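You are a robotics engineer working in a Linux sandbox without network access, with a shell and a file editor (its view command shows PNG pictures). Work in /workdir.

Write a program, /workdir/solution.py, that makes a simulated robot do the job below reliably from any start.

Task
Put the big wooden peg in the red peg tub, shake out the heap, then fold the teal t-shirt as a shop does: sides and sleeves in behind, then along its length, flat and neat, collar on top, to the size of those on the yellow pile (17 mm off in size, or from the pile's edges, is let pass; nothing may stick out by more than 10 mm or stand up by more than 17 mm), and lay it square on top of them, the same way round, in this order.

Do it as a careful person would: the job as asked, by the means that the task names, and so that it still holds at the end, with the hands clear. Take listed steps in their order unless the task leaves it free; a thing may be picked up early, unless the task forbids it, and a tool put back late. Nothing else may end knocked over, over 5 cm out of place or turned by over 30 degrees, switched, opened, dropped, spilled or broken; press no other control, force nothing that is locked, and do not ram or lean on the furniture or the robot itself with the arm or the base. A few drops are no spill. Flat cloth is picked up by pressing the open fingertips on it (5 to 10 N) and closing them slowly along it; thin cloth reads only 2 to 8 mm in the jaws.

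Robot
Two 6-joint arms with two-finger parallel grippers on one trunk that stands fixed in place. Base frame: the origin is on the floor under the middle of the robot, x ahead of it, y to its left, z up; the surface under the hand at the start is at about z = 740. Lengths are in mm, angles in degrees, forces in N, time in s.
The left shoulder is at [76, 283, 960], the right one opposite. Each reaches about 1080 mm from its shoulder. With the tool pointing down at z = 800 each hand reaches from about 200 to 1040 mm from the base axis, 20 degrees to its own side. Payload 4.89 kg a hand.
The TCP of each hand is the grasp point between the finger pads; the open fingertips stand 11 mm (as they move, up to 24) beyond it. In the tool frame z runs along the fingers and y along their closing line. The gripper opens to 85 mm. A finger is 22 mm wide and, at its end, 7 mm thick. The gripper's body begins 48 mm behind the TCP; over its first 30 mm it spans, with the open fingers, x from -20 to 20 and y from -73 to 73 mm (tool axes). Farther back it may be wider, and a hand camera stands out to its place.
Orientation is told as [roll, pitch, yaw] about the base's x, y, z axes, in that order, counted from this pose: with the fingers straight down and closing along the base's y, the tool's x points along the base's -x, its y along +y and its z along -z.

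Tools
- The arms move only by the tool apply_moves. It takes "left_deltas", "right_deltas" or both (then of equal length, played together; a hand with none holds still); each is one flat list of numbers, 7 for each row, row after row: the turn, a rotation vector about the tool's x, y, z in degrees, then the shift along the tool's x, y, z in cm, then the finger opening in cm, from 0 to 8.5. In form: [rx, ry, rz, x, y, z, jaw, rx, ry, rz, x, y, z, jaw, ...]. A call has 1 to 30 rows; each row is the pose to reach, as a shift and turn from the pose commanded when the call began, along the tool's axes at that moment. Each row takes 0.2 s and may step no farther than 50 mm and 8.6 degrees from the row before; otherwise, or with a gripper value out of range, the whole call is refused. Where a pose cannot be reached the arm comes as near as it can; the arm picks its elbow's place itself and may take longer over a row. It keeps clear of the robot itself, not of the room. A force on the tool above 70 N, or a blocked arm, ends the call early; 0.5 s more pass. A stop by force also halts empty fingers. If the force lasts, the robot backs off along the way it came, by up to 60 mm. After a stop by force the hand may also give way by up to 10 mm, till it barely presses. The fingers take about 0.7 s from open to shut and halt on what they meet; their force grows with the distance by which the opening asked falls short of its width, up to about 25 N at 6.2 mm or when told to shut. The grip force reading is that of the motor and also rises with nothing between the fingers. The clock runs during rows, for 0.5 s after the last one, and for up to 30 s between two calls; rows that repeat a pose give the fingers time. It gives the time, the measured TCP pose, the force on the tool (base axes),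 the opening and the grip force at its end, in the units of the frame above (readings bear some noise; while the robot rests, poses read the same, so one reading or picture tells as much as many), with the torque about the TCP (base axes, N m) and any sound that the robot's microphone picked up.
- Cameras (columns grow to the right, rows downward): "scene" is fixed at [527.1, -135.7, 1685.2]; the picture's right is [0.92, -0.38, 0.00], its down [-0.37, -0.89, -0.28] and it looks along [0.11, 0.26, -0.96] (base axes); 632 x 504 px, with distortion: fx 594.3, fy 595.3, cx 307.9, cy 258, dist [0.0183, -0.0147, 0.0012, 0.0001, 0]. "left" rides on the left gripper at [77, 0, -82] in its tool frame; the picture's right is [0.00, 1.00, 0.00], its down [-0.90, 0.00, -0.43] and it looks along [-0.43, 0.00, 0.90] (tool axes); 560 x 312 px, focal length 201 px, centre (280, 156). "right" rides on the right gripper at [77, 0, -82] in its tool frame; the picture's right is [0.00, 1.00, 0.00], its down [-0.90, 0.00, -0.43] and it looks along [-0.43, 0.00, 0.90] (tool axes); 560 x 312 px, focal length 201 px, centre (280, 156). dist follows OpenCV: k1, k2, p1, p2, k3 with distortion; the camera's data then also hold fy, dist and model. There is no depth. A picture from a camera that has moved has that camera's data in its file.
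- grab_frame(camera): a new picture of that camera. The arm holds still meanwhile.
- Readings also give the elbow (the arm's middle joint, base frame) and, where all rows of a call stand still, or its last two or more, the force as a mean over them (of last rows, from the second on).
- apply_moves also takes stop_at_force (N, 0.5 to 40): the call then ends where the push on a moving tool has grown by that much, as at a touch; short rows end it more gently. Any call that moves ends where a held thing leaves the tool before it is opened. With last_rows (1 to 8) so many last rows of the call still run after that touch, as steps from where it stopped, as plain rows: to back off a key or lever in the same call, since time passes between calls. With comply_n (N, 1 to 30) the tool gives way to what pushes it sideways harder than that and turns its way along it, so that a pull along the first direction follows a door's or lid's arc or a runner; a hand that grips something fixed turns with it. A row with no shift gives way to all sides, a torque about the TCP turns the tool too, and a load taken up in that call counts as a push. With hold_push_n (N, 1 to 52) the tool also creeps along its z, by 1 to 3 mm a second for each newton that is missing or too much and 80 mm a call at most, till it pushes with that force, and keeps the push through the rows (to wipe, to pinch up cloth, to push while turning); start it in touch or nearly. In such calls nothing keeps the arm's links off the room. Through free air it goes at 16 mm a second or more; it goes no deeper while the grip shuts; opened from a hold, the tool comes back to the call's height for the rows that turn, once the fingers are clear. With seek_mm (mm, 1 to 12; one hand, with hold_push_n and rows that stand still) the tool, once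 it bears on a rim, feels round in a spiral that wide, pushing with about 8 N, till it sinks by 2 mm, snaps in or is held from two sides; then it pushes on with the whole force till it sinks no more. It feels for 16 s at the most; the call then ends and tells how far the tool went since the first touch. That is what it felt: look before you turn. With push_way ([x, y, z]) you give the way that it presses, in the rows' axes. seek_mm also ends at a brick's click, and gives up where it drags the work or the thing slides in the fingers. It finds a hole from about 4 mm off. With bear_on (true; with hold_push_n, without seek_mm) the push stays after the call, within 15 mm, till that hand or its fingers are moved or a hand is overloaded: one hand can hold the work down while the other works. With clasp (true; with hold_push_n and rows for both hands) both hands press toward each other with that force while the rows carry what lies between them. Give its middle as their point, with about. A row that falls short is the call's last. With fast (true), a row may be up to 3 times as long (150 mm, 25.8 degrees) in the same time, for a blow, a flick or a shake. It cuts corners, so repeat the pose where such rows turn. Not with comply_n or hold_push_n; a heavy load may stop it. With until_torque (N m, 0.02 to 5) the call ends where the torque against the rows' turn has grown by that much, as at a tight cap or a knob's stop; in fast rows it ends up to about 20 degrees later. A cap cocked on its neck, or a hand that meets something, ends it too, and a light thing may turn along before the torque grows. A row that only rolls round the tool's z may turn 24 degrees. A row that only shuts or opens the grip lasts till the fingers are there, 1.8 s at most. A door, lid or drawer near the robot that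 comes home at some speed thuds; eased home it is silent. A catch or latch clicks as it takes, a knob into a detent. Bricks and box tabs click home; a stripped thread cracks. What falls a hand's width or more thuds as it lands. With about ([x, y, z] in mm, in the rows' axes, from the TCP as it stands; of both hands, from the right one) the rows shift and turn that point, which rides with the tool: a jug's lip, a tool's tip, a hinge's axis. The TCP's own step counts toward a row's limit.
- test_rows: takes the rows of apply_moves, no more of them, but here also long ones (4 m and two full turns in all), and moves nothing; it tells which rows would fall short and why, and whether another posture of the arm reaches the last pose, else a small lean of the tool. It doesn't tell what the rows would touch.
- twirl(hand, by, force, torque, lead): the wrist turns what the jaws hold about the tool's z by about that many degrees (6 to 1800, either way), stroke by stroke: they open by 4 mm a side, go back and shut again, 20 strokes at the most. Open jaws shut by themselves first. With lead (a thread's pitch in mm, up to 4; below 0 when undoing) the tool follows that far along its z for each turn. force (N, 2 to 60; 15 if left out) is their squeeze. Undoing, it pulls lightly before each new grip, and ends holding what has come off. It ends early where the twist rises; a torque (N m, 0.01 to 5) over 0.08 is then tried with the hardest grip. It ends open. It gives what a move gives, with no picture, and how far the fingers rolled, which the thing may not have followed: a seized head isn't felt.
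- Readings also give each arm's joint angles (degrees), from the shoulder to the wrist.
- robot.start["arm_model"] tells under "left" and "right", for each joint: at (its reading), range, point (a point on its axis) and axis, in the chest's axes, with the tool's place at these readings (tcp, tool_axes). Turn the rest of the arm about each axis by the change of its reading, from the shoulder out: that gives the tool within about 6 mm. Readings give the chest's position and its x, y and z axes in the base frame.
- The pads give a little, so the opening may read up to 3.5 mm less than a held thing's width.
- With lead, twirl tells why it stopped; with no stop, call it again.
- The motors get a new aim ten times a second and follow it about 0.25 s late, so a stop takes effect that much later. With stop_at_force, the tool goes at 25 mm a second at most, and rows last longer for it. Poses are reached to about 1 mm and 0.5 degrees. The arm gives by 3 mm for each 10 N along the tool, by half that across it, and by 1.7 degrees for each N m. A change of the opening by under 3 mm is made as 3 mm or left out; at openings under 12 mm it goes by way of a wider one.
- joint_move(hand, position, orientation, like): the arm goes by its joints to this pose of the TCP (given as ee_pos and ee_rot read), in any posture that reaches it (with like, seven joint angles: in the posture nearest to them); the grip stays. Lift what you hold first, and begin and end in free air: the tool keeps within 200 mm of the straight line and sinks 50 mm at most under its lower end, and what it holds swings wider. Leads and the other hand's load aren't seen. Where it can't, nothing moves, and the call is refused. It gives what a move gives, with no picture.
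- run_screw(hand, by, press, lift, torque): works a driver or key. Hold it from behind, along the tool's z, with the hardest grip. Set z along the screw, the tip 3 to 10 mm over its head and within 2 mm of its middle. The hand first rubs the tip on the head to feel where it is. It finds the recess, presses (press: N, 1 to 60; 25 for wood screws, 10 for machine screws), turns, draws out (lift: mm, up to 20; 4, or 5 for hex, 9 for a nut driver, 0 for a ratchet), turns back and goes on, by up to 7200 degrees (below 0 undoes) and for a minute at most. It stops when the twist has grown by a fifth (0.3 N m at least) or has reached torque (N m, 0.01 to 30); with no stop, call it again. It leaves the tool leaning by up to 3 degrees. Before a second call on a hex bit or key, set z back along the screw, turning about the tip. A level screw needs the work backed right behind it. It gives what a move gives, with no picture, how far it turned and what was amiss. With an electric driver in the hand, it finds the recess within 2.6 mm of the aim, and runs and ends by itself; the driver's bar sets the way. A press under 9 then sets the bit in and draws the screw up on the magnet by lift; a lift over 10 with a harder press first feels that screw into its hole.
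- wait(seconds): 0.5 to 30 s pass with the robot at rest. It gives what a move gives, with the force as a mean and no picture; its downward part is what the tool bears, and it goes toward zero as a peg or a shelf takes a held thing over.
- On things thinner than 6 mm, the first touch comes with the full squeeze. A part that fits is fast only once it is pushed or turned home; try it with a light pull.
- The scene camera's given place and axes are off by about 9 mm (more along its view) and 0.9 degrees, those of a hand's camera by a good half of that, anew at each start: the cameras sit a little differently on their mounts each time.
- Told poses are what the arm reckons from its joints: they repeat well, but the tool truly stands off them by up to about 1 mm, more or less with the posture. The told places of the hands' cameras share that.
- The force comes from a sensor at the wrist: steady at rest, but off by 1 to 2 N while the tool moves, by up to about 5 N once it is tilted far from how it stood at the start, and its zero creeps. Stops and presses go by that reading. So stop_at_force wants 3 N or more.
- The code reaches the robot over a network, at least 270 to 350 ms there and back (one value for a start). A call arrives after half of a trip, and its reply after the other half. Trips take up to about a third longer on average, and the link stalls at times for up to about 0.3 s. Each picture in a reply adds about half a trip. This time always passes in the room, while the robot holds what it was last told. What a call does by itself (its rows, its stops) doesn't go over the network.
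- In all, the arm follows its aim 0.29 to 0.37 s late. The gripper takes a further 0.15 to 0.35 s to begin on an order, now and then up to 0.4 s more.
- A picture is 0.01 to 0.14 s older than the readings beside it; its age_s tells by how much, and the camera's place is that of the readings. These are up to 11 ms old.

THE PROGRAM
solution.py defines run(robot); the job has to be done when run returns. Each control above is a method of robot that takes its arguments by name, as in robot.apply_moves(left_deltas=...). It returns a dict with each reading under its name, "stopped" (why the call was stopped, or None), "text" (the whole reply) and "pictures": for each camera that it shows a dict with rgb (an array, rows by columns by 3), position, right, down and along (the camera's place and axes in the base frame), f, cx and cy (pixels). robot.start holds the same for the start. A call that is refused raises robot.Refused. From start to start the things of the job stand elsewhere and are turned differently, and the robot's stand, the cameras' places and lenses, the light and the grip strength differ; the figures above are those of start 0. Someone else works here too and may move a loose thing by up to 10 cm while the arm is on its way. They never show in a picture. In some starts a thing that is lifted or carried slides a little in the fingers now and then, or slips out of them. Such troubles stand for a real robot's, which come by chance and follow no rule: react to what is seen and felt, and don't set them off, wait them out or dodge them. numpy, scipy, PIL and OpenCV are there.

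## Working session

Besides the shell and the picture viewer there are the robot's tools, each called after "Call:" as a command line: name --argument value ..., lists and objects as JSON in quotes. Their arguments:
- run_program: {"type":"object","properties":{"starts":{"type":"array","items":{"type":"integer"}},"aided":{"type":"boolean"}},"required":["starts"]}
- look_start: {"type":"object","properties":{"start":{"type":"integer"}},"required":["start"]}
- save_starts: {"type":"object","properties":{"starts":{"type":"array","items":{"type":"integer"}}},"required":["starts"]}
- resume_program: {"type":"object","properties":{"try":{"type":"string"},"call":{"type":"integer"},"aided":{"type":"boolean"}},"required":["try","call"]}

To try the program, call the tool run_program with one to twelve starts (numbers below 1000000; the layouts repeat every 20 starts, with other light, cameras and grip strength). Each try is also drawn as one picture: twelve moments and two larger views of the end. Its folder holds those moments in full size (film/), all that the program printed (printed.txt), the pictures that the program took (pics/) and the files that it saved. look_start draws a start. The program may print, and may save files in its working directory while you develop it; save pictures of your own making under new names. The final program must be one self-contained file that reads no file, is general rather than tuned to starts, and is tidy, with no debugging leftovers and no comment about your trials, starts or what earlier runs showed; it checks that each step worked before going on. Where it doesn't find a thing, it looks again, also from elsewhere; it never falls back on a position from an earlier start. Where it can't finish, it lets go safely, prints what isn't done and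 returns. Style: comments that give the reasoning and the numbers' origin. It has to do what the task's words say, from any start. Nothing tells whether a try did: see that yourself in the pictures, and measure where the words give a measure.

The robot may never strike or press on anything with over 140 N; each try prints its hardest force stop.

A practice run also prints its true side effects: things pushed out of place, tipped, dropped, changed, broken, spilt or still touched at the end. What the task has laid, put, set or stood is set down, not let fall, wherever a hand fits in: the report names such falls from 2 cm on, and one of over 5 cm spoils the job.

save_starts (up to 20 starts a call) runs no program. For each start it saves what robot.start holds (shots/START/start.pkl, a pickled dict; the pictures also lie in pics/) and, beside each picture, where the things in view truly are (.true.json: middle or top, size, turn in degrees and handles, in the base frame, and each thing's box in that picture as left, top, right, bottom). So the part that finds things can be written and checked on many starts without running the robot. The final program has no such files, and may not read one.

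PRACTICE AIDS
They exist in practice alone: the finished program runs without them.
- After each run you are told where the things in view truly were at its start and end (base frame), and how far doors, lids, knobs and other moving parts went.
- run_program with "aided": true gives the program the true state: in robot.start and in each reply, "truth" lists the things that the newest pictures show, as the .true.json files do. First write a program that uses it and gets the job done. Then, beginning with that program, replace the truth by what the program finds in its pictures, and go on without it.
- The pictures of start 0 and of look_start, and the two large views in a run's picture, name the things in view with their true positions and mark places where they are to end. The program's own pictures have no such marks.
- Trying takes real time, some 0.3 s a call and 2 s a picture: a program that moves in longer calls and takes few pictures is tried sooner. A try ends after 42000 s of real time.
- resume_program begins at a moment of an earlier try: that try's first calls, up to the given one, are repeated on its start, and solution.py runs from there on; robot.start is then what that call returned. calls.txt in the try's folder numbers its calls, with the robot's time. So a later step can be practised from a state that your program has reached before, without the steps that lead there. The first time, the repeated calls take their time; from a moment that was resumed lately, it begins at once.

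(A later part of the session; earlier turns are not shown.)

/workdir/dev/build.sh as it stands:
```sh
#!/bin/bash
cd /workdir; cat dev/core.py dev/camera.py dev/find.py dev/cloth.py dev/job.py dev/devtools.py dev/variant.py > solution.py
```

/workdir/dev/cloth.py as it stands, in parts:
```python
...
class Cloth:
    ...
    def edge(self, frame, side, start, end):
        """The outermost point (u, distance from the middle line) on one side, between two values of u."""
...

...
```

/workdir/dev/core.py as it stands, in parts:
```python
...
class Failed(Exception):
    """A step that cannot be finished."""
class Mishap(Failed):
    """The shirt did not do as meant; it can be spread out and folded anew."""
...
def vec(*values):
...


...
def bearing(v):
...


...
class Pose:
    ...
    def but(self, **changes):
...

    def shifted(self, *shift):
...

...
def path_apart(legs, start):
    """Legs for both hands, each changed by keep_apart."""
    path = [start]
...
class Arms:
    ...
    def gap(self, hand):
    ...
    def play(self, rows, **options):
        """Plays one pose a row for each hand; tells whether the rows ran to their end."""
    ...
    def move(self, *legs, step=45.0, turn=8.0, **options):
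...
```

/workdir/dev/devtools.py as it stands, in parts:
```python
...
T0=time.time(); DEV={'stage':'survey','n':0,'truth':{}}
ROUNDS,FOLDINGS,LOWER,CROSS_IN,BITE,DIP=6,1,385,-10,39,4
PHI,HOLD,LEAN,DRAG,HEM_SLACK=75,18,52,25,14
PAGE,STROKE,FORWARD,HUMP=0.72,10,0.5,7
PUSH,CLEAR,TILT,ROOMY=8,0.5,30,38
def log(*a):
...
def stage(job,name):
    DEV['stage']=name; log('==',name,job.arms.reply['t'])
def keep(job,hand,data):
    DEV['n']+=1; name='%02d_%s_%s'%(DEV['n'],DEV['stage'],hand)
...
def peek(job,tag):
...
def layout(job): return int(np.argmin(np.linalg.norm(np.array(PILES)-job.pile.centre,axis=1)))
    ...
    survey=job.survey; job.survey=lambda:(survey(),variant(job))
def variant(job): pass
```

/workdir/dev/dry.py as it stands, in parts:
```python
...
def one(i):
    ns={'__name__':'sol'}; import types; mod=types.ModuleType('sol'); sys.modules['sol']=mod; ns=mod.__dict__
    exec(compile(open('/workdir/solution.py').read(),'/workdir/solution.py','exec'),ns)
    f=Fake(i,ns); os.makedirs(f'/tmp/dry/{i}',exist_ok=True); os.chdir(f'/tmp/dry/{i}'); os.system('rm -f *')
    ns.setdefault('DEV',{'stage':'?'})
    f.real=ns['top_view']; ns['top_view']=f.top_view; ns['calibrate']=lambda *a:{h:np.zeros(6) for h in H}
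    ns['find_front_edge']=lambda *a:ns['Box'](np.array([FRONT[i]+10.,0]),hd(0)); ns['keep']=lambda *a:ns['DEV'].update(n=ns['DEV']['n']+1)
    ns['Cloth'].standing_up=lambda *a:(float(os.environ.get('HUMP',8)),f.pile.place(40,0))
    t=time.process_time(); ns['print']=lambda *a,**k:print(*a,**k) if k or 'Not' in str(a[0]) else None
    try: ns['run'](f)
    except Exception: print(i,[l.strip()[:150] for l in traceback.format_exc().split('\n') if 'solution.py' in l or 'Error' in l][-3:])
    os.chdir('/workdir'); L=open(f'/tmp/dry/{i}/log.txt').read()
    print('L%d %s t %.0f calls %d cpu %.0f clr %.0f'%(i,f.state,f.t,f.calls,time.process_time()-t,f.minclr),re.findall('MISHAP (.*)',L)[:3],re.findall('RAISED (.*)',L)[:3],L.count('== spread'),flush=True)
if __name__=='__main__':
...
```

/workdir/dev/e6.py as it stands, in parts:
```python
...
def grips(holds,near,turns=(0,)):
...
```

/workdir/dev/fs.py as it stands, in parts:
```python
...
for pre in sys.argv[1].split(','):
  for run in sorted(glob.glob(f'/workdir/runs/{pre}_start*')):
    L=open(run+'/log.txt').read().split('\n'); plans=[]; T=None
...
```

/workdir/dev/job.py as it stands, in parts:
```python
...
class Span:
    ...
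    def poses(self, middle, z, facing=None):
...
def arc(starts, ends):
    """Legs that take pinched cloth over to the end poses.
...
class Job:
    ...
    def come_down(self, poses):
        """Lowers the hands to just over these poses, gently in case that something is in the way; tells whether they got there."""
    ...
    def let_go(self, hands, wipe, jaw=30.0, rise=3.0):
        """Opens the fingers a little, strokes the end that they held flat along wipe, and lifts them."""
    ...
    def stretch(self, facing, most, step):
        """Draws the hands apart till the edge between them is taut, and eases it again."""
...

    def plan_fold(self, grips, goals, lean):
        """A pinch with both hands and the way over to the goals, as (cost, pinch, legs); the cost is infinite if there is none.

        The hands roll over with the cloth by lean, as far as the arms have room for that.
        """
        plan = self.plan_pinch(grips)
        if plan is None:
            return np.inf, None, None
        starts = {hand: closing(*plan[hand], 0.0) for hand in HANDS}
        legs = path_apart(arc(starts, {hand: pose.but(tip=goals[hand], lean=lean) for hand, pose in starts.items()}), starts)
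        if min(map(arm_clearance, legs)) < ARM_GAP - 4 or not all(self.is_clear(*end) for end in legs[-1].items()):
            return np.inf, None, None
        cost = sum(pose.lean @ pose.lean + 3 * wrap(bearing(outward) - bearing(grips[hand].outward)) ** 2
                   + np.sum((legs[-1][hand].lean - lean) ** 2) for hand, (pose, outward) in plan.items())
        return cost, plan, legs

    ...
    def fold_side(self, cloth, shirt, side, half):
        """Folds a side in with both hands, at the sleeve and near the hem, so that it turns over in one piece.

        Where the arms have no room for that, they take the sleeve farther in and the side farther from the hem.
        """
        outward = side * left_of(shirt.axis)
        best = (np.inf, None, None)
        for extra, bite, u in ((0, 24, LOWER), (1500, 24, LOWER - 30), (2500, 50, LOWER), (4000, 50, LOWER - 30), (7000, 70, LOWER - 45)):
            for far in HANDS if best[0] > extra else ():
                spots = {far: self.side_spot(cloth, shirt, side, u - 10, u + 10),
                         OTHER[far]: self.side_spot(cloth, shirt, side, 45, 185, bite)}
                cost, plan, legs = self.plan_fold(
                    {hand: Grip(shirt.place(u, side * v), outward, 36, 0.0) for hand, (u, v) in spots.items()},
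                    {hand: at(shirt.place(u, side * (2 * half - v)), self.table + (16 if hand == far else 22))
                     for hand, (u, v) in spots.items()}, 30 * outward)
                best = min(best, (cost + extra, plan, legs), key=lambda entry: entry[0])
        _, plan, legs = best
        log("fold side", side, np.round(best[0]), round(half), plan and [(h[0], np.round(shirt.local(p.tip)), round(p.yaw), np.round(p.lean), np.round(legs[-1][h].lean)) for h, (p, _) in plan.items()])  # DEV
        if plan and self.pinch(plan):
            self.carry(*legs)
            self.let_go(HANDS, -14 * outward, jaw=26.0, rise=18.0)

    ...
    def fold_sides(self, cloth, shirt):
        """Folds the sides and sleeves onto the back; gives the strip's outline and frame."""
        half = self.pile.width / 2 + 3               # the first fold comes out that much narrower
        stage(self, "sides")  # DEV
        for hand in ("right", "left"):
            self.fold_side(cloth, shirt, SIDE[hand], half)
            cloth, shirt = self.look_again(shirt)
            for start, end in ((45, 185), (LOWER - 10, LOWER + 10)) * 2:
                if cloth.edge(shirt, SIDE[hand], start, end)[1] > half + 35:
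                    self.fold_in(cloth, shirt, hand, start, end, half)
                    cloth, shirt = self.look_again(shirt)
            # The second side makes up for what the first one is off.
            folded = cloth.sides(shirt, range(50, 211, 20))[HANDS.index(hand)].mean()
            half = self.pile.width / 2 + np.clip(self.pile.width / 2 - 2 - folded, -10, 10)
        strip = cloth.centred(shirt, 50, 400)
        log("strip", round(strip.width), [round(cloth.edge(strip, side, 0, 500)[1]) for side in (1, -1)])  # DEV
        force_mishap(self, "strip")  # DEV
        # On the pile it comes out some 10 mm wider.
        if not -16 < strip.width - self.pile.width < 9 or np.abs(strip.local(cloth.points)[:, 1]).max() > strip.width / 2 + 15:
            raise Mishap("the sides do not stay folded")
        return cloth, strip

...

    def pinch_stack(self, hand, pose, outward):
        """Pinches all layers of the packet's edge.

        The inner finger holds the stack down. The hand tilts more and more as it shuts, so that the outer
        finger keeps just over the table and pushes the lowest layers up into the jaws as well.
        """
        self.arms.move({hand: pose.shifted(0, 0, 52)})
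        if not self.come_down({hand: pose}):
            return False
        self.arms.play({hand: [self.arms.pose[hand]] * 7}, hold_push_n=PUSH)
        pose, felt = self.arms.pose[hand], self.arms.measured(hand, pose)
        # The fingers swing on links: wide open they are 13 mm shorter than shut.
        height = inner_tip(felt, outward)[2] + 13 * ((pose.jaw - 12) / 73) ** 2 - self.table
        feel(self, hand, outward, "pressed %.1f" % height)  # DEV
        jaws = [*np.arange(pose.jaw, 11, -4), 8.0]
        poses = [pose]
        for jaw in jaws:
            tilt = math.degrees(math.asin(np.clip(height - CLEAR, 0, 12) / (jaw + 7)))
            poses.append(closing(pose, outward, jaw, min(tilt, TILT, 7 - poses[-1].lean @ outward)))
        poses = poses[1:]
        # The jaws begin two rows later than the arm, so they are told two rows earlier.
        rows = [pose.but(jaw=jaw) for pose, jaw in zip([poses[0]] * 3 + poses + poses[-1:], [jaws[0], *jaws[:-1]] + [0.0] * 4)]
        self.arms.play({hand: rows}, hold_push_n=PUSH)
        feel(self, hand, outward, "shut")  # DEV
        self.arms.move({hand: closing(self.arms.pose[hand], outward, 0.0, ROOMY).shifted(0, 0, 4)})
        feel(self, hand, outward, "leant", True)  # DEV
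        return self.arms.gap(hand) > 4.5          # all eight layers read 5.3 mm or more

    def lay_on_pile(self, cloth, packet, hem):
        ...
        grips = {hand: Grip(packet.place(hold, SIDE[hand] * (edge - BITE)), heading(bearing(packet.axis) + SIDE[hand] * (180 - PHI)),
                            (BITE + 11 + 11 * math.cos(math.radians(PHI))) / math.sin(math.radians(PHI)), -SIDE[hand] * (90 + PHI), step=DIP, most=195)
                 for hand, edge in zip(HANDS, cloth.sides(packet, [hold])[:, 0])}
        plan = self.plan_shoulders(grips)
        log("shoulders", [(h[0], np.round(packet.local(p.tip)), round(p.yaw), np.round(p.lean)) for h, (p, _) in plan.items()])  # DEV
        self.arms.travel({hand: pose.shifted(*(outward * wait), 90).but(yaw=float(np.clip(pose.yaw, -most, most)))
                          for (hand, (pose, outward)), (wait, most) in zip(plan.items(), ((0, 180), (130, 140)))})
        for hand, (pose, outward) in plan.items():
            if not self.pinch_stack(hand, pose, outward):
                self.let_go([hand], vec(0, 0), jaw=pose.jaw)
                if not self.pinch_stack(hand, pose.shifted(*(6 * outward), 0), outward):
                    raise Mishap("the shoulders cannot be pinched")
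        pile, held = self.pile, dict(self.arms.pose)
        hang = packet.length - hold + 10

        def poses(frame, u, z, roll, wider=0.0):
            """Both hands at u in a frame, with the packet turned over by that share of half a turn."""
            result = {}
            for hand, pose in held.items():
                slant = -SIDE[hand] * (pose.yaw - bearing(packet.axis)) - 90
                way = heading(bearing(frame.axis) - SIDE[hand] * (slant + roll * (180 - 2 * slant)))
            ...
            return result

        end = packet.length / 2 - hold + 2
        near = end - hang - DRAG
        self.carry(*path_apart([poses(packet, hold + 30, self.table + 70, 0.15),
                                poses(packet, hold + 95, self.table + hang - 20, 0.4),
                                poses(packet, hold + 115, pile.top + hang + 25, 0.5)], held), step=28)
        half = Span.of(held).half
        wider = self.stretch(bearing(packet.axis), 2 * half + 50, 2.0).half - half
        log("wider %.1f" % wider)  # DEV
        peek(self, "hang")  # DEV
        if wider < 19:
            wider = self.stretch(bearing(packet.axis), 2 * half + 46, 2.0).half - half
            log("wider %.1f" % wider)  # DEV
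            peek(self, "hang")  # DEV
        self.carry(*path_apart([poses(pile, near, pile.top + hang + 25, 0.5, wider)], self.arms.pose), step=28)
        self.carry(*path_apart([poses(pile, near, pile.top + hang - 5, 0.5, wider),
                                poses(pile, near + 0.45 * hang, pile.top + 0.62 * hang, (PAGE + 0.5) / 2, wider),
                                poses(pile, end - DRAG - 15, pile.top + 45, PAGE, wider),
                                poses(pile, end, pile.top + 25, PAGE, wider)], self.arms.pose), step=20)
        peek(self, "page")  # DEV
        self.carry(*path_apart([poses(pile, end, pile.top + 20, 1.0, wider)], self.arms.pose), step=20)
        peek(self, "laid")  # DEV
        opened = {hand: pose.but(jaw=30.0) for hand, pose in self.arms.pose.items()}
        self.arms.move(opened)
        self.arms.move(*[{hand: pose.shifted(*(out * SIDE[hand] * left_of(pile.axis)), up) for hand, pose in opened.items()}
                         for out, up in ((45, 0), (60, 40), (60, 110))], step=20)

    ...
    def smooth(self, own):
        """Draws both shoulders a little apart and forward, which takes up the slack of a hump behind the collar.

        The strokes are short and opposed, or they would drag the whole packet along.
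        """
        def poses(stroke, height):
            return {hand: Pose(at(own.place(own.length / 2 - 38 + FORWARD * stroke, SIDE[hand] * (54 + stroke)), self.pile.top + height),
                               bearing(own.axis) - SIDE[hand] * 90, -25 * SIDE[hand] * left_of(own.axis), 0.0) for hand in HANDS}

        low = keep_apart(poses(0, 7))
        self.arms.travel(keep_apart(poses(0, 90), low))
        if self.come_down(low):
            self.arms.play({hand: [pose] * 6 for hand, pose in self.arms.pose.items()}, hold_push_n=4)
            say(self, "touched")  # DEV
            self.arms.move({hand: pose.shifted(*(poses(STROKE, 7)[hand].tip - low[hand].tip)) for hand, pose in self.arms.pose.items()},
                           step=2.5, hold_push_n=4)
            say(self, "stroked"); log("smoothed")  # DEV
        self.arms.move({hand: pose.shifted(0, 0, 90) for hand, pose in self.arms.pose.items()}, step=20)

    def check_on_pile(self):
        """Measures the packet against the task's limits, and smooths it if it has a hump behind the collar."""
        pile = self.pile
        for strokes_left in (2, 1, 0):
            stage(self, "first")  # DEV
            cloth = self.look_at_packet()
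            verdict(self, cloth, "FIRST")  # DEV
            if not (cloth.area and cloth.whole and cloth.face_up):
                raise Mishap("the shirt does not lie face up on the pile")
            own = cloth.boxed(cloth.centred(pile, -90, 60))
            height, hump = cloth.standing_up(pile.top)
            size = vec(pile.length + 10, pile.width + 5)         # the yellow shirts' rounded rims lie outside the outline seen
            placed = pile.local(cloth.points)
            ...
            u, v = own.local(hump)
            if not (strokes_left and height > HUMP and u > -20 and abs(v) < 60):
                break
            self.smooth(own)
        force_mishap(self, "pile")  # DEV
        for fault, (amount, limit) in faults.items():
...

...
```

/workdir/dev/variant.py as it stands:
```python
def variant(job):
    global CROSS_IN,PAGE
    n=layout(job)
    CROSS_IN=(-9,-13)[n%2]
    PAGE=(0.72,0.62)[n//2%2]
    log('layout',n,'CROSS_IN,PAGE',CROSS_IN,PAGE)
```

```bash
cd /workdir; python3 - <<'EOF'
s=open('dev/job.py').read()
def rep(a,b):
    global s
    assert s.count(a)==1,(s.count(a),a)
    s=s.replace(a,b)
# 3. side fold
rep('''    def plan_fold(self, grips, goals, lean):
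        """A pinch with both hands and the way over to the goals, as (cost, pinch, legs); the cost is infinite if there is none.

        The hands roll over with the cloth by lean, as far as the arms have room for that.
        """
''','''    def plan_fold(self, grips, goals, far, to_hem):
        """A pinch with both hands and the way over to the goals, as (cost, pinch, legs); the cost is infinite if there is none.

        The hands roll over with the cloth by 30 degrees, as far as the arms have room for that. The far one also
        tips toward the hem, which holds the hem's corner up, so that it is not caught under the flap.
        """
''')
rep('''        legs = path_apart(arc(starts, {hand: pose.but(tip=goals[hand], lean=lean) for hand, pose in starts.items()}), starts)
''','''        leans = {hand: 30 * grips[hand].outward + (hand == far) * min(pose.lean @ to_hem + 8, 22) * to_hem for hand, pose in starts.items()}
        legs = path_apart(arc(starts, {hand: pose.but(tip=goals[hand], lean=leans[hand]) for hand, pose in starts.items()}), starts)
''')
rep("np.sum((legs[-1][hand].lean - lean) ** 2)","np.sum((legs[-1][hand].lean - leans[hand]) ** 2)")
rep("((0, 24, LOWER), (1500, 24, LOWER - 30), (2500, 50, LOWER), (4000, 50, LOWER - 30), (7000, 70, LOWER - 45))",
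    "((0, 24, 385), (300, 24, 400), (2500, 50, 385), (3000, 24, 355), (5000, 50, 355), (7000, 70, 340))")
rep("for hand, (u, v) in spots.items()}, 30 * outward)","for hand, (u, v) in spots.items()}, far, shirt.axis)")
rep("((45, 185), (LOWER - 10, LOWER + 10)) * 2","((45, 185), (375, 395)) * 2")
# 2. narrower
rep("half = self.pile.width / 2 + 3               # the first fold comes out that much narrower","half = self.pile.width / 2 + 1               # the first fold comes out 5 mm narrower than aimed at")
rep("half = self.pile.width / 2 + np.clip(self.pile.width / 2 - 2 - folded, -10, 10)","half = self.pile.width / 2 - 2 + np.clip(self.pile.width / 2 - 4 - folded, -10, 10)")
rep("if not -16 < strip.width - self.pile.width < 9 or","if not -18 < strip.width - self.pile.width < 9 or")
# 4. stack pinch
rep('''    def pinch_stack(self, hand, pose, outward):
        """Pinches all layers of the packet's edge.
''','''    def pinch_stack(self, hand, pose, outward):
        """Pinches all layers of the packet's edge; gives the thickness held.
''')
rep('''        if not self.come_down({hand: pose}):
            return False
        self.arms.play({hand: [self.arms.pose[hand]] * 7}''','''        if not self.come_down({hand: pose}):
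            return 0.0
        self.arms.play({hand: [self.arms.pose[hand]] * 7}''')
rep("        return self.arms.gap(hand) > 4.5          # all eight layers read 5.3 mm or more\n","        return self.arms.gap(hand)\n")
rep('''            if not self.pinch_stack(hand, pose, outward):
                self.let_go([hand], vec(0, 0), jaw=pose.jaw)
                if not self.pinch_stack(hand, pose.shifted(*(6 * outward), 0), outward):
                    raise Mishap("the shoulders cannot be pinched")
''','''            # All layers read 4.2 mm or more, the upper half alone about 3. A second pinch takes a deeper bite.
            if self.pinch_stack(hand, pose, outward) < 3.8:
                self.arms.move({hand: self.arms.pose[hand].but(jaw=pose.jaw)}, {hand: pose.shifted(0, 0, 12)})
                if self.pinch_stack(hand, pose.shifted(*(8 * packet.axis - 4 * outward), 0).but(jaw=pose.jaw + 10), outward) < 3.0:
                    raise Mishap("the shoulders cannot be pinched")
''')
rep('''        wider = self.stretch(bearing(packet.axis), 2 * half + 50, 2.0).half - half
        log("wider %.1f" % wider)  # DEV
        peek(self, "hang")  # DEV
        if wider < 19:
            wider = self.stretch(bearing(packet.axis), 2 * half + 46, 2.0).half - half
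            log("wider %.1f" % wider)  # DEV
            peek(self, "hang")  # DEV
''','''        # The two pinches have gathered up some 30 mm of the width. It comes back as the hands draw apart, often at the second pull.
        most = min(pile.width + 47 - packet.width, 50) / 2
        for _ in range(2):
            wider = self.stretch(bearing(packet.axis), 2 * (half + most), 2.0).half - half
            log("wider %.1f" % wider)  # DEV
            if wider > most - 6:
                break
            most -= 2
        peek(self, "hang")  # DEV
''')
# 1. advance
rep("poses(pile, end, pile.top + 25, PAGE, wider)]","poses(pile, end - ADV, pile.top + 25, PAGE, wider)]")
rep('''            if not (strokes_left and height > HUMP and u > -20 and abs(v) < 60):
                break
''','''            if DEV.pop("smooth", 0): self.smooth(own); continue  # DEV
            if not (strokes_left and height > HUMP and u > -20 and abs(v) < 60):
                break
''')
open('dev/job.py','w').write(s)
d=open('dev/devtools.py').read()
d=d.replace("ROUNDS,FOLDINGS,LOWER,CROSS_IN,BITE,DIP=6,1,385,-10,39,4","ROUNDS,FOLDINGS,CROSS_IN,BITE,DIP=8,3,-12,39,4")
d=d.replace("PAGE,STROKE,FORWARD,HUMP=0.72,10,0.5,7","PAGE,ADV,STROKE,FORWARD,HUMP=0.75,12,10,0.5,14")
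d=d.replace("""    DEV['stage']=name; log('==',name,job.arms.reply['t'])
""","""    DEV['stage']=name; log('==',name,job.arms.reply['t'],'w%.0f'%(time.time()-T0))
    if name=='pile': DEV['lays']=DEV.get('lays',0)+1; per_lay(job,DEV['lays'])
    if name=='spread' and (time.time()-T0>DEV.get('wall',1e9) or DEV.get('lays',0)>=DEV.get('most_lays',9)): raise Failed('DEV stop')
    if name=='sides' and time.time()-T0>DEV.get('wall',1e9)-1500: raise Failed('DEV stop')
""")
d+="def per_lay(job,k): pass\n"
open('dev/devtools.py','w').write(d)
open('dev/variant.py','w').write('''def variant(job):
    n=layout(job)
    DEV.update(force='strip' if n in (2,12) else 'pile',smooth=1,wall=9600,most_lays=2)
    log('layout',n,DEV['force'])
def per_lay(job,k):
    global ADV,FORWARD
    n=layout(job)
    ADV=(8,17)[(n+k)%2]; FORWARD=(0.3,0.8)[n//2%2]
    log('VARIANT',ADV,FORWARD)
''')
EOF
grep -n LOWER dev/*.py | head; bash dev/build.sh; time python3 dev/dry.py 2>&1 | cut -c1-260 | head -70; for i in 0 1 4 5 8 18 19; do echo L$i; grep 'fold side' /tmp/dry/$i/log.txt | head -2 | sed 's/array//g' | cut -c1-200; done
```

```text
L0 done t 507 calls 175 cpu 41 clr 53 ['forced at pile'] [] 6
L1 done t 503 calls 174 cpu 41 clr 56 ['forced at pile'] [] 6
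L2 done t 407 calls 141 cpu 23 clr 56 ['forced at strip'] [] 6
L3 done t 509 calls 175 cpu 29 clr 56 ['forced at pile'] [] 6
L4 done t 506 calls 175 cpu 34 clr 52 ['forced at pile'] [] 6
L5 done t 506 calls 174 cpu 33 clr 51 ['forced at pile'] [] 6
L6 done t 500 calls 174 cpu 27 clr 54 ['forced at pile'] [] 6
L7 done t 506 calls 175 cpu 35 clr 56 ['forced at pile'] [] 6
L8 done t 501 calls 175 cpu 27 clr 56 ['forced at pile'] [] 6
L9 done t 507 calls 175 cpu 31 clr 56 ['forced at pile'] [] 6
L10 done t 493 calls 174 cpu 35 clr 57 ['forced at pile'] [] 6
L11 done t 500 calls 175 cpu 31 clr 55 ['forced at pile'] [] 6
L12 done t 414 calls 142 cpu 21 clr 56 ['forced at strip'] [] 6
L13 done t 501 calls 174 cpu 25 clr 56 ['forced at pile'] [] 6
L14 done t 500 calls 174 cpu 41 clr 56 ['forced at pile'] [] 6
L15 done t 499 calls 175 cpu 34 clr 55 ['forced at pile'] [] 6
L16 done t 509 calls 175 cpu 32 clr 56 ['forced at pile'] [] 6
L17 done t 502 calls 175 cpu 31 clr 56 ['forced at pile'] [] 6
L18 done t 503 calls 174 cpu 33 clr 57 ['forced at pile'] [] 6
L19 done t 502 calls 174 cpu 35 clr 53 ['forced at pile'] [] 6
L0
fold side -1.0 1486.0 92 [('r', ([ 385., -145.]), 0, ([12., -0.]), ([ 16., -26.])), ('l', ([ 116., -223.]), 0, ([36., -0.]), ([  2., -31.]))]
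fold side 1.0 1201.0 96 [('l', ([385., 146.]), 0, ([16., -0.]), ([22., 17.])), ('r', ([114., 223.]), 0, ([28., -0.]), ([-0., 31.]))]
L1
fold side -1.0 696.0 92 [('l', ([ 385., -145.]), 0, ([16., -0.]), ([  5., -31.])), ('r', ([ 116., -223.]), 0, ([0., 0.]), ([  5., -18.]))]
fold side 1.0 811.0 96 [('l', ([385., 146.]), 0, ([ 4., -0.]), ([10., 28.])), ('r', ([114., 223.]), 0, ([28., -0.]), ([-1., 30.]))]
L4
fold side -1.0 1151.0 92 [('l', ([ 385., -145.]), 0, ([24., -0.]), ([  9., -41.])), ('r', ([ 116., -223.]), 0, ([ 8., -0.]), ([  7., -17.]))]
fold side 1.0 1506.0 96 [('l', ([385., 146.]), 0, ([12., -0.]), ([14., 25.])), ('r', ([114., 223.]), 0, ([36., -0.]), ([ 2., 31.]))]
L5
fold side -1.0 826.0 92 [('l', ([ 385., -145.]), 0, ([16., -0.]), ([  8., -34.])), ('r', ([ 116., -223.]), 0, ([ 4., -0.]), ([  8., -13.]))]
fold side 1.0 1394.0 96 [('l', ([385., 146.]), 0, ([ 8., -0.]), ([11., 28.])), ('r', ([114., 223.]), 0, ([36., -0.]), ([ 2., 31.]))]
L8
fold side -1.0 145.0 93 [('r', ([ 385., -145.]), 0, ([0., 0.]), ([  8., -29.])), ('l', ([ 116., -223.]), 0, ([12., -0.]), ([ -0., -30.]))]
fold side 1.0 161.0 96 [('l', ([385., 146.]), 0, ([-4.,  0.]), ([ 4., 29.])), ('r', ([114., 223.]), 0, ([12., -0.]), ([-1., 30.]))]
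L18
fold side -1.0 379.0 92 [('l', ([ 385., -145.]), 0, ([0., 0.]), ([  2., -34.])), ('r', ([ 116., -223.]), 0, ([0., 0.]), ([  3., -12.]))]
fold side 1.0 1328.0 96 [('l', ([385., 146.]), 0, ([-0.,  0.]), ([ 6., 30.])), ('r', ([111., 223.]), 10, ([32.,  6.]), ([-0., 30.]))]
L19
fold side -1.0 1365.0 92 [('l', ([ 385., -145.]), 0, ([28., -0.]), ([ 10., -39.])), ('r', ([ 116., -223.]), 0, ([12., -0.]), ([  9., -18.]))]
fold side 1.0 1513.0 96 [('l', ([385., 146.]), 0, ([12., -0.]), ([13., 25.])), ('r', ([114., 223.]), 0, ([36., -0.]), ([-0., 30.]))]
real	5m28.747s
user	10m35.598s
sys	0m4.771s
```

Call:
run_program --starts '[320,321,322,324,326,328,330,332,333,334,337,339]' --aided true

```text
start 320: the program ran to its end; ended at 723 s after 287 calls; force stops 0; side effects: none; picture: runs/023_start320/film.png
truly, at the start (base frame, mm): big wooden peg middle [618.0, 34.0, 748.0], turned -111.0 degrees; tub top [664.0, 274.0, 744.0], turned -102.0 degrees; teal t-shirt middle [741.0, -142.0, 772.0], its own corners (two of the hem, then the upper outer ends) [[745.0, -221.0, 741.0], [736.0, -149.0, 741.0], [839.0, -93.0, 741.0], [664.0, -197.0, 741.0]], the middle of its top edge [763.0, -58.0, 745.0], 20% lying open; red peg tub middle [664.0, 274.0, 760.0], turned -102.0 degrees; folded yellow t-shirt middle [703.0, -410.0, 781.0], turned -80.0 degrees; folded yellow t-shirt middle [699.0, -417.0, 760.0], turned -83.0 degrees; airing board middle [703.0, -415.0, 745.0], turned -81.0 degrees
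truly, at the end (base frame, mm): big wooden peg middle [660.0, 276.0, 752.0], turned 169.0 degrees; tub top [663.0, 277.0, 744.0], turned -101.0 degrees; teal t-shirt middle [694.0, -415.0, 806.0], its own corners (two of the hem, then the upper outer ends) [[778.0, -370.0, 802.0], [764.0, -424.0, 802.0], [740.0, -433.0, 828.0], [750.0, -445.0, 808.0]], the middle of its top edge [793.0, -391.0, 793.0], 28% lying open; red peg tub middle [663.0, 277.0, 760.0], turned -101.0 degrees; folded yellow t-shirt middle [704.0, -411.0, 781.0], turned -80.0 degrees; folded yellow t-shirt middle [700.0, -417.0, 760.0], turned -83.0 degrees; airing board middle [703.0, -415.0, 745.0], turned -81.0 degrees

start 321: the program ran to its end; ended at 682 s after 252 calls; force stops 0; side effects: none; picture: runs/023_start321/film.png
truly, at the start (base frame, mm): big wooden peg middle [571.0, 235.0, 748.0], turned 60.0 degrees; tub top [700.0, 423.0, 744.0], turned -68.0 degrees; teal t-shirt middle [709.0, 2.0, 772.0], its own corners (two of the hem, then the upper outer ends) [[705.0, 81.0, 741.0], [713.0, 9.0, 741.0], [611.0, -47.0, 741.0], [786.0, 57.0, 741.0]], the middle of its top edge [687.0, -82.0, 745.0], 20% lying open; red peg tub middle [700.0, 423.0, 760.0], turned -68.0 degrees; folded yellow t-shirt middle [683.0, -363.0, 781.0], turned -100.0 degrees; folded yellow t-shirt middle [677.0, -368.0, 760.0], turned -103.0 degrees; airing board middle [681.0, -367.0, 745.0], turned -102.0 degrees
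truly, at the end (base frame, mm): big wooden peg middle [704.0, 424.0, 752.0], turned 22.0 degrees; tub top [700.0, 423.0, 744.0], turned -68.0 degrees; teal t-shirt middle [709.0, 63.0, 744.0], its own corners (two of the hem, then the upper outer ends) [[924.0, 216.0, 763.0], [916.0, -95.0, 753.0], [567.0, -106.0, 746.0], [595.0, 299.0, 746.0]], the middle of its top edge [511.0, 55.0, 742.0], 93% lying open; folded yellow t-shirt middle [684.0, -363.0, 781.0], turned -101.0 degrees; folded yellow t-shirt middle [677.0, -368.0, 760.0], turned -103.0 degrees; airing board middle [681.0, -367.0, 745.0], turned -102.0 degrees; red peg tub middle [700.0, 423.0, 760.0], turned -68.0 degrees
Not done: fold the shirt and lay it on the pile (DEV stop).

start 322: the program ran to its end; ended at 658 s after 253 calls; force stops 0; side effects: none; picture: runs/023_start322/film.png
truly, at the start (base frame, mm): big wooden peg middle [476.0, 229.0, 748.0], turned -119.0 degrees; tub top [551.0, 404.0, 744.0], turned -89.0 degrees; teal t-shirt middle [609.0, 2.0, 772.0], its own corners (two of the hem, then the upper outer ends) [[605.0, 81.0, 741.0], [613.0, 9.0, 741.0], [511.0, -48.0, 741.0], [686.0, 57.0, 741.0]], the middle of its top edge [587.0, -82.0, 745.0], 20% lying open; red peg tub middle [551.0, 404.0, 760.0], turned -89.0 degrees; folded yellow t-shirt middle [555.0, -330.0, 781.0], turned -77.0 degrees; folded yellow t-shirt middle [551.0, -337.0, 760.0], turned -79.0 degrees; airing board middle [555.0, -335.0, 745.0], turned -78.0 degrees
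truly, at the end (base frame, mm): big wooden peg middle [547.0, 403.0, 752.0], turned -179.0 degrees; tub top [551.0, 404.0, 744.0], turned -89.0 degrees; teal t-shirt middle [545.0, -333.0, 808.0], its own corners (two of the hem, then the upper outer ends) [[593.0, -278.0, 793.0], [619.0, -391.0, 802.0], [599.0, -316.0, 813.0], [573.0, -368.0, 810.0]], the middle of its top edge [658.0, -310.0, 793.0], 29% lying open; folded yellow t-shirt middle [556.0, -330.0, 781.0], turned -77.0 degrees; folded yellow t-shirt middle [552.0, -337.0, 760.0], turned -79.0 degrees; red peg tub middle [551.0, 404.0, 760.0], turned -89.0 degrees; airing board middle [555.0, -335.0, 745.0], turned -78.0 degrees

start 324: the program ran to its end; ended at 712 s after 284 calls; force stops 0; side effects: none; picture: runs/023_start324/film.png
truly, at the start (base frame, mm): big wooden peg middle [591.0, 243.0, 748.0], turned -85.0 degrees; tub top [667.0, 390.0, 744.0], turned -107.0 degrees; teal t-shirt middle [741.0, 8.0, 772.0], its own corners (two of the hem, then the upper outer ends) [[745.0, -71.0, 741.0], [737.0, 1.0, 741.0], [839.0, 57.0, 741.0], [664.0, -47.0, 741.0]], the middle of its top edge [763.0, 92.0, 745.0], 20% lying open; red peg tub middle [667.0, 390.0, 760.0], turned -107.0 degrees; folded yellow t-shirt middle [785.0, -275.0, 781.0], turned -65.0 degrees; folded yellow t-shirt middle [783.0, -282.0, 760.0], turned -68.0 degrees; airing board middle [786.0, -280.0, 745.0], turned -66.0 degrees
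truly, at the end (base frame, mm): big wooden peg middle [668.0, 390.0, 752.0], turned -17.0 degrees; tub top [667.0, 390.0, 744.0], turned -107.0 degrees; teal t-shirt middle [775.0, -272.0, 805.0], its own corners (two of the hem, then the upper outer ends) [[835.0, -192.0, 803.0], [853.0, -258.0, 807.0], [865.0, -304.0, 799.0], [811.0, -239.0, 799.0]], the middle of its top edge [863.0, -240.0, 793.0], 26% lying open; red peg tub middle [667.0, 390.0, 760.0], turned -107.0 degrees; folded yellow t-shirt middle [786.0, -274.0, 781.0], turned -65.0 degrees; folded yellow t-shirt middle [783.0, -282.0, 760.0], turned -68.0 degrees

start 326: the program ran to its end; ended at 621 s after 265 calls; force stops 0; side effects: none; picture: runs/023_start326/film.png
truly, at the start (base frame, mm): big wooden peg middle [445.0, 244.0, 748.0], turned -87.0 degrees; tub top [519.0, 401.0, 744.0], turned -91.0 degrees; teal t-shirt middle [559.0, 2.0, 772.0], its own corners (two of the hem, then the upper outer ends) [[555.0, 81.0, 741.0], [563.0, 9.0, 741.0], [461.0, -47.0, 741.0], [636.0, 57.0, 741.0]], the middle of its top edge [537.0, -82.0, 745.0], 20% lying open; red peg tub middle [519.0, 401.0, 760.0], turned -91.0 degrees; folded yellow t-shirt middle [536.0, -334.0, 781.0], turned -68.0 degrees; folded yellow t-shirt middle [533.0, -342.0, 760.0], turned -71.0 degrees; airing board middle [537.0, -339.0, 745.0], turned -69.0 degrees
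truly, at the end (base frame, mm): big wooden peg middle [522.0, 402.0, 752.0], turned -1.0 degrees; tub top [519.0, 401.0, 744.0], turned -91.0 degrees; teal t-shirt middle [522.0, -332.0, 805.0], its own corners (two of the hem, then the upper outer ends) [[579.0, -274.0, 807.0], [605.0, -329.0, 803.0], [574.0, -325.0, 805.0], [552.0, -345.0, 808.0]], the middle of its top edge [637.0, -306.0, 793.0], 29% lying open; folded yellow t-shirt middle [537.0, -334.0, 781.0], turned -68.0 degrees; folded yellow t-shirt middle [533.0, -342.0, 760.0], turned -71.0 degrees; red peg tub middle [519.0, 401.0, 760.0], turned -91.0 degrees; airing board middle [537.0, -339.0, 745.0], turned -69.0 degrees

start 328: the program ran to its end; ended at 635 s after 258 calls; force stops 0; side effects: none; picture: runs/023_start328/film.png
truly, at the start (base frame, mm): big wooden peg middle [463.0, 213.0, 748.0], turned -98.0 degrees; tub top [538.0, 402.0, 744.0], turned -77.0 degrees; teal t-shirt middle [591.0, 8.0, 772.0], its own corners (two of the hem, then the upper outer ends) [[595.0, -71.0, 741.0], [587.0, 1.0, 741.0], [689.0, 57.0, 741.0], [514.0, -47.0, 741.0]], the middle of its top edge [613.0, 92.0, 745.0], 20% lying open; red peg tub middle [538.0, 402.0, 760.0], turned -77.0 degrees; folded yellow t-shirt middle [634.0, -281.0, 781.0], turned -113.0 degrees; folded yellow t-shirt middle [627.0, -284.0, 760.0], turned -116.0 degrees; airing board middle [631.0, -285.0, 745.0], turned -115.0 degrees
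truly, at the end (base frame, mm): big wooden peg middle [538.0, 404.0, 752.0], turned -167.0 degrees; tub top [538.0, 402.0, 744.0], turned -77.0 degrees; teal t-shirt middle [626.0, -278.0, 806.0], its own corners (two of the hem, then the upper outer ends) [[729.0, -273.0, 806.0], [684.0, -343.0, 799.0], [671.0, -308.0, 801.0], [634.0, -310.0, 796.0]], the middle of its top edge [727.0, -316.0, 793.0], 27% lying open; folded yellow t-shirt middle [635.0, -281.0, 781.0], turned -113.0 degrees; red peg tub middle [538.0, 402.0, 760.0], turned -77.0 degrees; folded yellow t-shirt middle [627.0, -284.0, 760.0], turned -116.0 degrees; airing board middle [631.0, -285.0, 745.0], turned -115.0 degrees

start 330: the program ran to its end; ended at 602 s after 225 calls; force stops 0; side effects: none; picture: runs/023_start330/film.png
truly, at the start (base frame, mm): big wooden peg middle [537.0, 317.0, 748.0], turned 47.0 degrees; tub top [606.0, 442.0, 744.0], turned -103.0 degrees; teal t-shirt middle [659.0, 52.0, 772.0], its own corners (two of the hem, then the upper outer ends) [[655.0, 131.0, 741.0], [663.0, 59.0, 741.0], [561.0, 2.0, 741.0], [736.0, 107.0, 741.0]], the middle of its top edge [637.0, -32.0, 745.0], 20% lying open; red peg tub middle [606.0, 442.0, 760.0], turned -103.0 degrees; folded yellow t-shirt middle [638.0, -216.0, 781.0], turned -88.0 degrees; folded yellow t-shirt middle [633.0, -222.0, 760.0], turned -91.0 degrees; airing board middle [637.0, -221.0, 745.0], turned -89.0 degrees
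truly, at the end (base frame, mm): big wooden peg middle [608.0, 440.0, 752.0], turned -13.0 degrees; tub top [606.0, 442.0, 744.0], turned -103.0 degrees; teal t-shirt middle [650.0, 134.0, 744.0], its own corners (two of the hem, then the upper outer ends) [[881.0, 276.0, 751.0], [871.0, -22.0, 742.0], [532.0, -91.0, 743.0], [513.0, 282.0, 750.0]], the middle of its top edge [454.0, 138.0, 744.0], 93% lying open; folded yellow t-shirt middle [639.0, -217.0, 781.0], turned -88.0 degrees; red peg tub middle [606.0, 442.0, 760.0], turned -103.0 degrees; folded yellow t-shirt middle [634.0, -223.0, 760.0], turned -91.0 degrees; airing board middle [637.0, -221.0, 745.0], turned -89.0 degrees
Not done: fold the shirt and lay it on the pile (DEV stop).

start 332: the program ran to its end; ended at 526 s after 206 calls; force stops 0; side effects: none; picture: runs/023_start332/film.png
truly, at the start (base frame, mm): big wooden peg middle [492.0, 115.0, 748.0], turned -82.0 degrees; tub top [571.0, 312.0, 744.0], turned -91.0 degrees; teal t-shirt middle [591.0, -92.0, 772.0], its own corners (two of the hem, then the upper outer ends) [[595.0, -171.0, 741.0], [586.0, -99.0, 741.0], [689.0, -43.0, 741.0], [514.0, -147.0, 741.0]], the middle of its top edge [613.0, -8.0, 745.0], 20% lying open; red peg tub middle [571.0, 312.0, 760.0], turned -91.0 degrees; folded yellow t-shirt middle [575.0, -373.0, 781.0], turned -78.0 degrees; folded yellow t-shirt middle [571.0, -380.0, 760.0], turned -81.0 degrees; airing board middle [575.0, -378.0, 745.0], turned -79.0 degrees
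truly, at the end (base frame, mm): big wooden peg middle [573.0, 311.0, 752.0], turned -1.0 degrees; tub top [571.0, 312.0, 744.0], turned -91.0 degrees; teal t-shirt middle [565.0, -370.0, 804.0], its own corners (two of the hem, then the upper outer ends) [[643.0, -325.0, 800.0], [648.0, -396.0, 800.0], [617.0, -359.0, 809.0], [605.0, -357.0, 796.0]], the middle of its top edge [681.0, -341.0, 793.0], 30% lying open; folded yellow t-shirt middle [576.0, -373.0, 781.0], turned -78.0 degrees; folded yellow t-shirt middle [572.0, -380.0, 760.0], turned -81.0 degrees; red peg tub middle [571.0, 312.0, 760.0], turned -91.0 degrees; airing board middle [575.0, -378.0, 745.0], turned -79.0 degrees

start 333: the program ran to its end; ended at 643 s after 251 calls; force stops 0; side effects: none; picture: runs/023_start333/film.png
truly, at the start (base frame, mm): big wooden peg middle [465.0, 67.0, 748.0], turned -97.0 degrees; tub top [576.0, 265.0, 744.0], turned -59.0 degrees; teal t-shirt middle [609.0, -148.0, 772.0], its own corners (two of the hem, then the upper outer ends) [[605.0, -69.0, 741.0], [613.0, -141.0, 741.0], [511.0, -198.0, 741.0], [686.0, -93.0, 741.0]], the middle of its top edge [587.0, -232.0, 745.0], 20% lying open; red peg tub middle [576.0, 265.0, 760.0], turned -59.0 degrees; folded yellow t-shirt middle [610.0, -442.0, 781.0], turned -109.0 degrees; folded yellow t-shirt middle [603.0, -446.0, 760.0], turned -111.0 degrees; airing board middle [607.0, -446.0, 745.0], turned -110.0 degrees
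truly, at the end (base frame, mm): big wooden peg middle [575.0, 263.0, 752.0], turned -149.0 degrees; tub top [576.0, 265.0, 744.0], turned -59.0 degrees; teal t-shirt middle [678.0, 51.0, 751.0], its own corners (two of the hem, then the upper outer ends) [[855.0, 6.0, 742.0], [643.0, -16.0, 744.0], [509.0, 129.0, 743.0], [820.0, -37.0, 741.0]], the middle of its top edge [601.0, -64.0, 754.0], 51% lying open; folded yellow t-shirt middle [611.0, -442.0, 781.0], turned -109.0 degrees; red peg tub middle [576.0, 265.0, 760.0], turned -59.0 degrees; folded yellow t-shirt middle [604.0, -446.0, 760.0], turned -111.0 degrees; airing board middle [607.0, -446.0, 745.0], turned -110.0 degrees
Not done: fold the shirt and lay it on the pile (DEV stop).

start 334: the program ran to its end; ended at 661 s after 245 calls; force stops 0; side effects: none; picture: runs/023_start334/film.png
truly, at the start (base frame, mm): big wooden peg middle [518.0, 192.0, 748.0], turned -127.0 degrees; tub top [624.0, 407.0, 744.0], turned -82.0 degrees; teal t-shirt middle [659.0, 2.0, 772.0], its own corners (two of the hem, then the upper outer ends) [[655.0, 81.0, 741.0], [663.0, 9.0, 741.0], [561.0, -48.0, 741.0], [736.0, 57.0, 741.0]], the middle of its top edge [637.0, -82.0, 745.0], 20% lying open; red peg tub middle [624.0, 407.0, 760.0], turned -82.0 degrees; folded yellow t-shirt middle [630.0, -255.0, 781.0], turned -98.0 degrees; folded yellow t-shirt middle [624.0, -261.0, 760.0], turned -101.0 degrees; airing board middle [628.0, -260.0, 745.0], turned -99.0 degrees
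truly, at the end (base frame, mm): big wooden peg middle [623.0, 406.0, 752.0], turned -171.0 degrees; tub top [624.0, 407.0, 744.0], turned -82.0 degrees; teal t-shirt middle [647.0, 107.0, 744.0], its own corners (two of the hem, then the upper outer ends) [[875.0, 260.0, 745.0], [862.0, -50.0, 742.0], [523.0, -40.0, 763.0], [514.0, 295.0, 745.0]], the middle of its top edge [456.0, 109.0, 742.0], 91% lying open; folded yellow t-shirt middle [631.0, -256.0, 781.0], turned -98.0 degrees; folded yellow t-shirt middle [625.0, -261.0, 760.0], turned -101.0 degrees; red peg tub middle [624.0, 407.0, 760.0], turned -82.0 degrees; airing board middle [629.0, -260.0, 745.0], turned -99.0 degrees
Not done: fold the shirt and lay it on the pile (DEV stop).

start 337: the program ran to its end; ended at 595 s after 245 calls; force stops 0; side effects: none; picture: runs/023_start337/film.png
truly, at the start (base frame, mm): big wooden peg middle [502.0, 260.0, 748.0], turned 26.0 degrees; tub top [650.0, 463.0, 744.0], turned -118.0 degrees; teal t-shirt middle [641.0, 58.0, 772.0], its own corners (two of the hem, then the upper outer ends) [[645.0, -21.0, 741.0], [637.0, 51.0, 741.0], [739.0, 107.0, 741.0], [564.0, 3.0, 741.0]], the middle of its top edge [663.0, 142.0, 745.0], 20% lying open; red peg tub middle [650.0, 463.0, 760.0], turned -118.0 degrees; folded yellow t-shirt middle [673.0, -226.0, 781.0], turned -82.0 degrees; folded yellow t-shirt middle [669.0, -232.0, 760.0], turned -85.0 degrees; airing board middle [673.0, -231.0, 745.0], turned -84.0 degrees
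truly, at the end (base frame, mm): big wooden peg middle [651.0, 462.0, 752.0], turned -27.0 degrees; tub top [650.0, 463.0, 744.0], turned -118.0 degrees; teal t-shirt middle [664.0, -226.0, 805.0], its own corners (two of the hem, then the upper outer ends) [[743.0, -197.0, 805.0], [749.0, -229.0, 799.0], [729.0, -233.0, 806.0], [722.0, -232.0, 802.0]], the middle of its top edge [778.0, -205.0, 793.0], 27% lying open; folded yellow t-shirt middle [674.0, -226.0, 781.0], turned -82.0 degrees; folded yellow t-shirt middle [669.0, -232.0, 760.0], turned -85.0 degrees; red peg tub middle [650.0, 463.0, 760.0], turned -118.0 degrees; airing board middle [673.0, -231.0, 745.0], turned -84.0 degrees

start 339: the program ran to its end; ended at 704 s after 283 calls; force stops 0; side effects: none; picture: runs/023_start339/film.png
truly, at the start (base frame, mm): big wooden peg middle [619.0, 162.0, 748.0], turned -83.0 degrees; tub top [762.0, 360.0, 744.0], turned -118.0 degrees; teal t-shirt middle [759.0, -48.0, 772.0], its own corners (two of the hem, then the upper outer ends) [[755.0, 31.0, 741.0], [763.0, -41.0, 741.0], [661.0, -98.0, 741.0], [836.0, 7.0, 741.0]], the middle of its top edge [737.0, -132.0, 745.0], 20% lying open; red peg tub middle [762.0, 360.0, 760.0], turned -118.0 degrees; folded yellow t-shirt middle [755.0, -327.0, 781.0], turned -58.0 degrees; folded yellow t-shirt middle [753.0, -335.0, 760.0], turned -61.0 degrees; airing board middle [756.0, -332.0, 745.0], turned -59.0 degrees
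truly, at the end (base frame, mm): big wooden peg middle [762.0, 359.0, 752.0], turned -28.0 degrees; tub top [762.0, 360.0, 744.0], turned -118.0 degrees; teal t-shirt middle [739.0, -332.0, 806.0], its own corners (two of the hem, then the upper outer ends) [[803.0, -261.0, 805.0], [819.0, -311.0, 802.0], [743.0, -282.0, 805.0], [790.0, -365.0, 805.0]], the middle of its top edge [836.0, -274.0, 797.0], 27% lying open; folded yellow t-shirt middle [756.0, -327.0, 781.0], turned -58.0 degrees; folded yellow t-shirt middle [754.0, -335.0, 760.0], turned -61.0 degrees; red peg tub middle [762.0, 360.0, 760.0], turned -118.0 degrees; airing board middle [756.0, -332.0, 745.0], turned -59.0 degrees
```

```bash
cd /workdir; cp dev/job.py dev/job_023.txt; cat > dev/ev.py <<'EOF'
# ev.py PRE: events per start
import sys,glob,re
for pre in sys.argv[1].split(','):
  for run in sorted(glob.glob(f'/workdir/runs/{pre}_start*')):
    out=[]
    for l in open(run+'/log.txt').read().split('\n'):
        if l.startswith('== spread'): out.append('.')
        elif l.startswith('hem '): out[-1]='H' if l.startswith('hem Box') else 'n'
        elif l.startswith('== sides'): out.append('FLAT(t%d w%s)'%(float(l.split()[2]),l.split()[3][1:] if len(l.split())>3 else ''))
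        elif l.startswith('strip'): out.append('S'+l.split()[1])
        elif l.startswith('packet'): out.append('P%sx%s'%tuple(l.split()[-2:]))
        elif l.startswith('VARIANT'): out.append('<%s>'%l[8:])
        elif l.startswith('wider'): out.append('w%d'%float(l.split()[1]))
        elif ' leant ' in l: out.append('g'+l.split()[3])
        elif l.startswith('smoothed'): out.append('SM')
        elif l.startswith('FIRST'): top=eval(l[6:])['top']
        elif l.startswith('VERDICT'):
            m=re.match(r'VERDICT \[([^\]]*)\].*turn (\S+) hump (\S+) (\S+) \[(.*)\]',l); L,W=map(float,m[1].split())
            f=[float(x) for x in m[5].split(',')]; ok=f[0]<=17 and f[1]<=17 and f[2]<=10 and f[3]<=17
            out.append('V%dx%d%s@%s,%s top%s %s'%(L,W,str([round(x) for x in f]).replace(' ',''),m[3],m[4],top and round(top-791),'OK' if ok else 'BAD'))
        elif l.startswith('MISHAP'): out.append('!%s!\n     '%l[7:45])
    print(run[-3:],' '.join(out))
EOF
python3 dev/ev.py 023
```

```text
320 n H . FLAT(t157 w1421) S191 P240x193 <17 0.3> g7.0 g7.0 w18 V228x197[7,5,2,10]@-78,-21 top36 OK SM V231x199[9,5,2,12]@-74,-21 top36 OK !forced at pile!
      n H H n H . FLAT(t560 w8009) S187 P235x194 <8 0.3> g6.7 g6.1 w17 V223x195[8,5,1,14]@35,-32 top45 OK
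321 n H . FLAT(t163 w1507) S180 P237x177 <8 0.3> g8.0 g6.0 w18 w20 V223x188[5,7,1,14]@32,-30 top42 OK SM V228x189[2,8,2,12]@14,-24 top39 OK !forced at pile!
      n n H H n H H .
322 n H . FLAT(t153 w1412) S185 !forced at strip!
      n n n H H n H . FLAT(t474 w5887) S181 P244x184 <17 0.8> g5.8 g6.8 w21 V228x200[12,11,7,10]@-22,-28 top43 OK SM V230x202[14,10,7,8]@-19,-26 top38 OK
324 n H . FLAT(t153 w1380) S181 P239x185 <17 0.3> g6.8 g5.6 w19 V234x192[8,13,3,8]@5,45 top35 OK SM V237x192[11,12,3,8]@-32,61 top36 OK !forced at pile!
      n n H H H . FLAT(t554 w7790) S183 P229x180 <8 0.3> g7.2 g6.8 w12 w15 V215x192[10,12,2,8]@37,-12 top39 OK
326 n H . FLAT(t157 w1438) S177 P234x183 <17 0.8> g5.9 g3.6 g6.9 w20 V223x181[7,7,2,10]@45,0 top39 OK SM V226x185[4,8,3,8]@31,-8 top35 OK !forced at pile!
      n n H . FLAT(t472 w7242) S184 P241x184 <8 0.8> g7.6 g7.3 w20 V233x191[4,11,2,8]@-29,-26 top38 OK
328 n H . FLAT(t154 w1332) S179 P238x182 <17 0.3> g7.5 g6.1 w12 w20 V226x178[10,5,1,10]@-84,-63 top40 OK SM V228x180[7,10,2,10]@-84,-64 top40 OK !forced at pile!
      n n H . FLAT(t478 w6799) S179 P233x179 <8 0.3> g6.1 g6.4 w22 V222x187[4,5,2,8]@-53,-29 top36 OK
330 n H . FLAT(t160 w1488) S176 P238x176 <17 0.8> g6.7 g6.4 w15 w20 V222x189[5,15,1,10]@-24,27 top38 OK SM V224x189[2,11,1,12]@-36,30 top36 OK !forced at pile!
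      n !the cloth slipped out of a hand!
      n H H H . FLAT(t597 w8506)
332 n H . FLAT(t160 w1370) S182 !forced at strip!
      n n H . FLAT(t347 w3824) S187 P242x186 <17 0.3> g6.3 g5.6 w20 V237x190[8,8,1,10]@-9,7 top35 OK SM V241x192[11,9,1,12]@-35,24 top34 OK
333 n H . FLAT(t181 w1597) S184 P233x180 <8 0.3> g7.5 g6.9 w12 w16 V216x188[13,10,1,6]@9,48 top36 OK SM V219x188[10,10,1,8]@-61,-25 top33 OK !forced at pile!
      n n n H H H H .
334 n H . FLAT(t161 w1525) S171 P237x170 <17 0.8> g7.7 g7.7 w20 V224x189[3,7,2,10]@-46,45 top37 OK SM V229x189[2,9,2,10]@-56,41 top36 OK !forced at pile!
      n n H H H H H . FLAT(t656 w9603)
337 n H . FLAT(t157 w1394) S175 P238x175 <8 0.3> g5.7 g6.5 w9 w13 V221x185[6,7,1,12]@-70,-53 top40 OK SM V224x185[4,6,2,12]@-71,-52 top40 OK !forced at pile!
      n H . FLAT(t434 w6198) S174 P238x178 <17 0.3> g6.8 g6.0 w22 V227x183[4,4,2,10]@-73,-26 top35 OK
339 n H . FLAT(t158 w1475) S177 P230x179 <8 0.8> g7.3 g4.9 w16 w22 V220x182[8,4,2,8]@11,-11 top37 OK SM V226x183[5,6,1,8]@-60,12 top35 OK !forced at pile!
      n H H n H . FLAT(t540 w7939) S177 P232x178 <17 0.8> g7.6 g6.8 w16 w20 V226x186[3,7,1,10]@-73,-27 top36 OK
```

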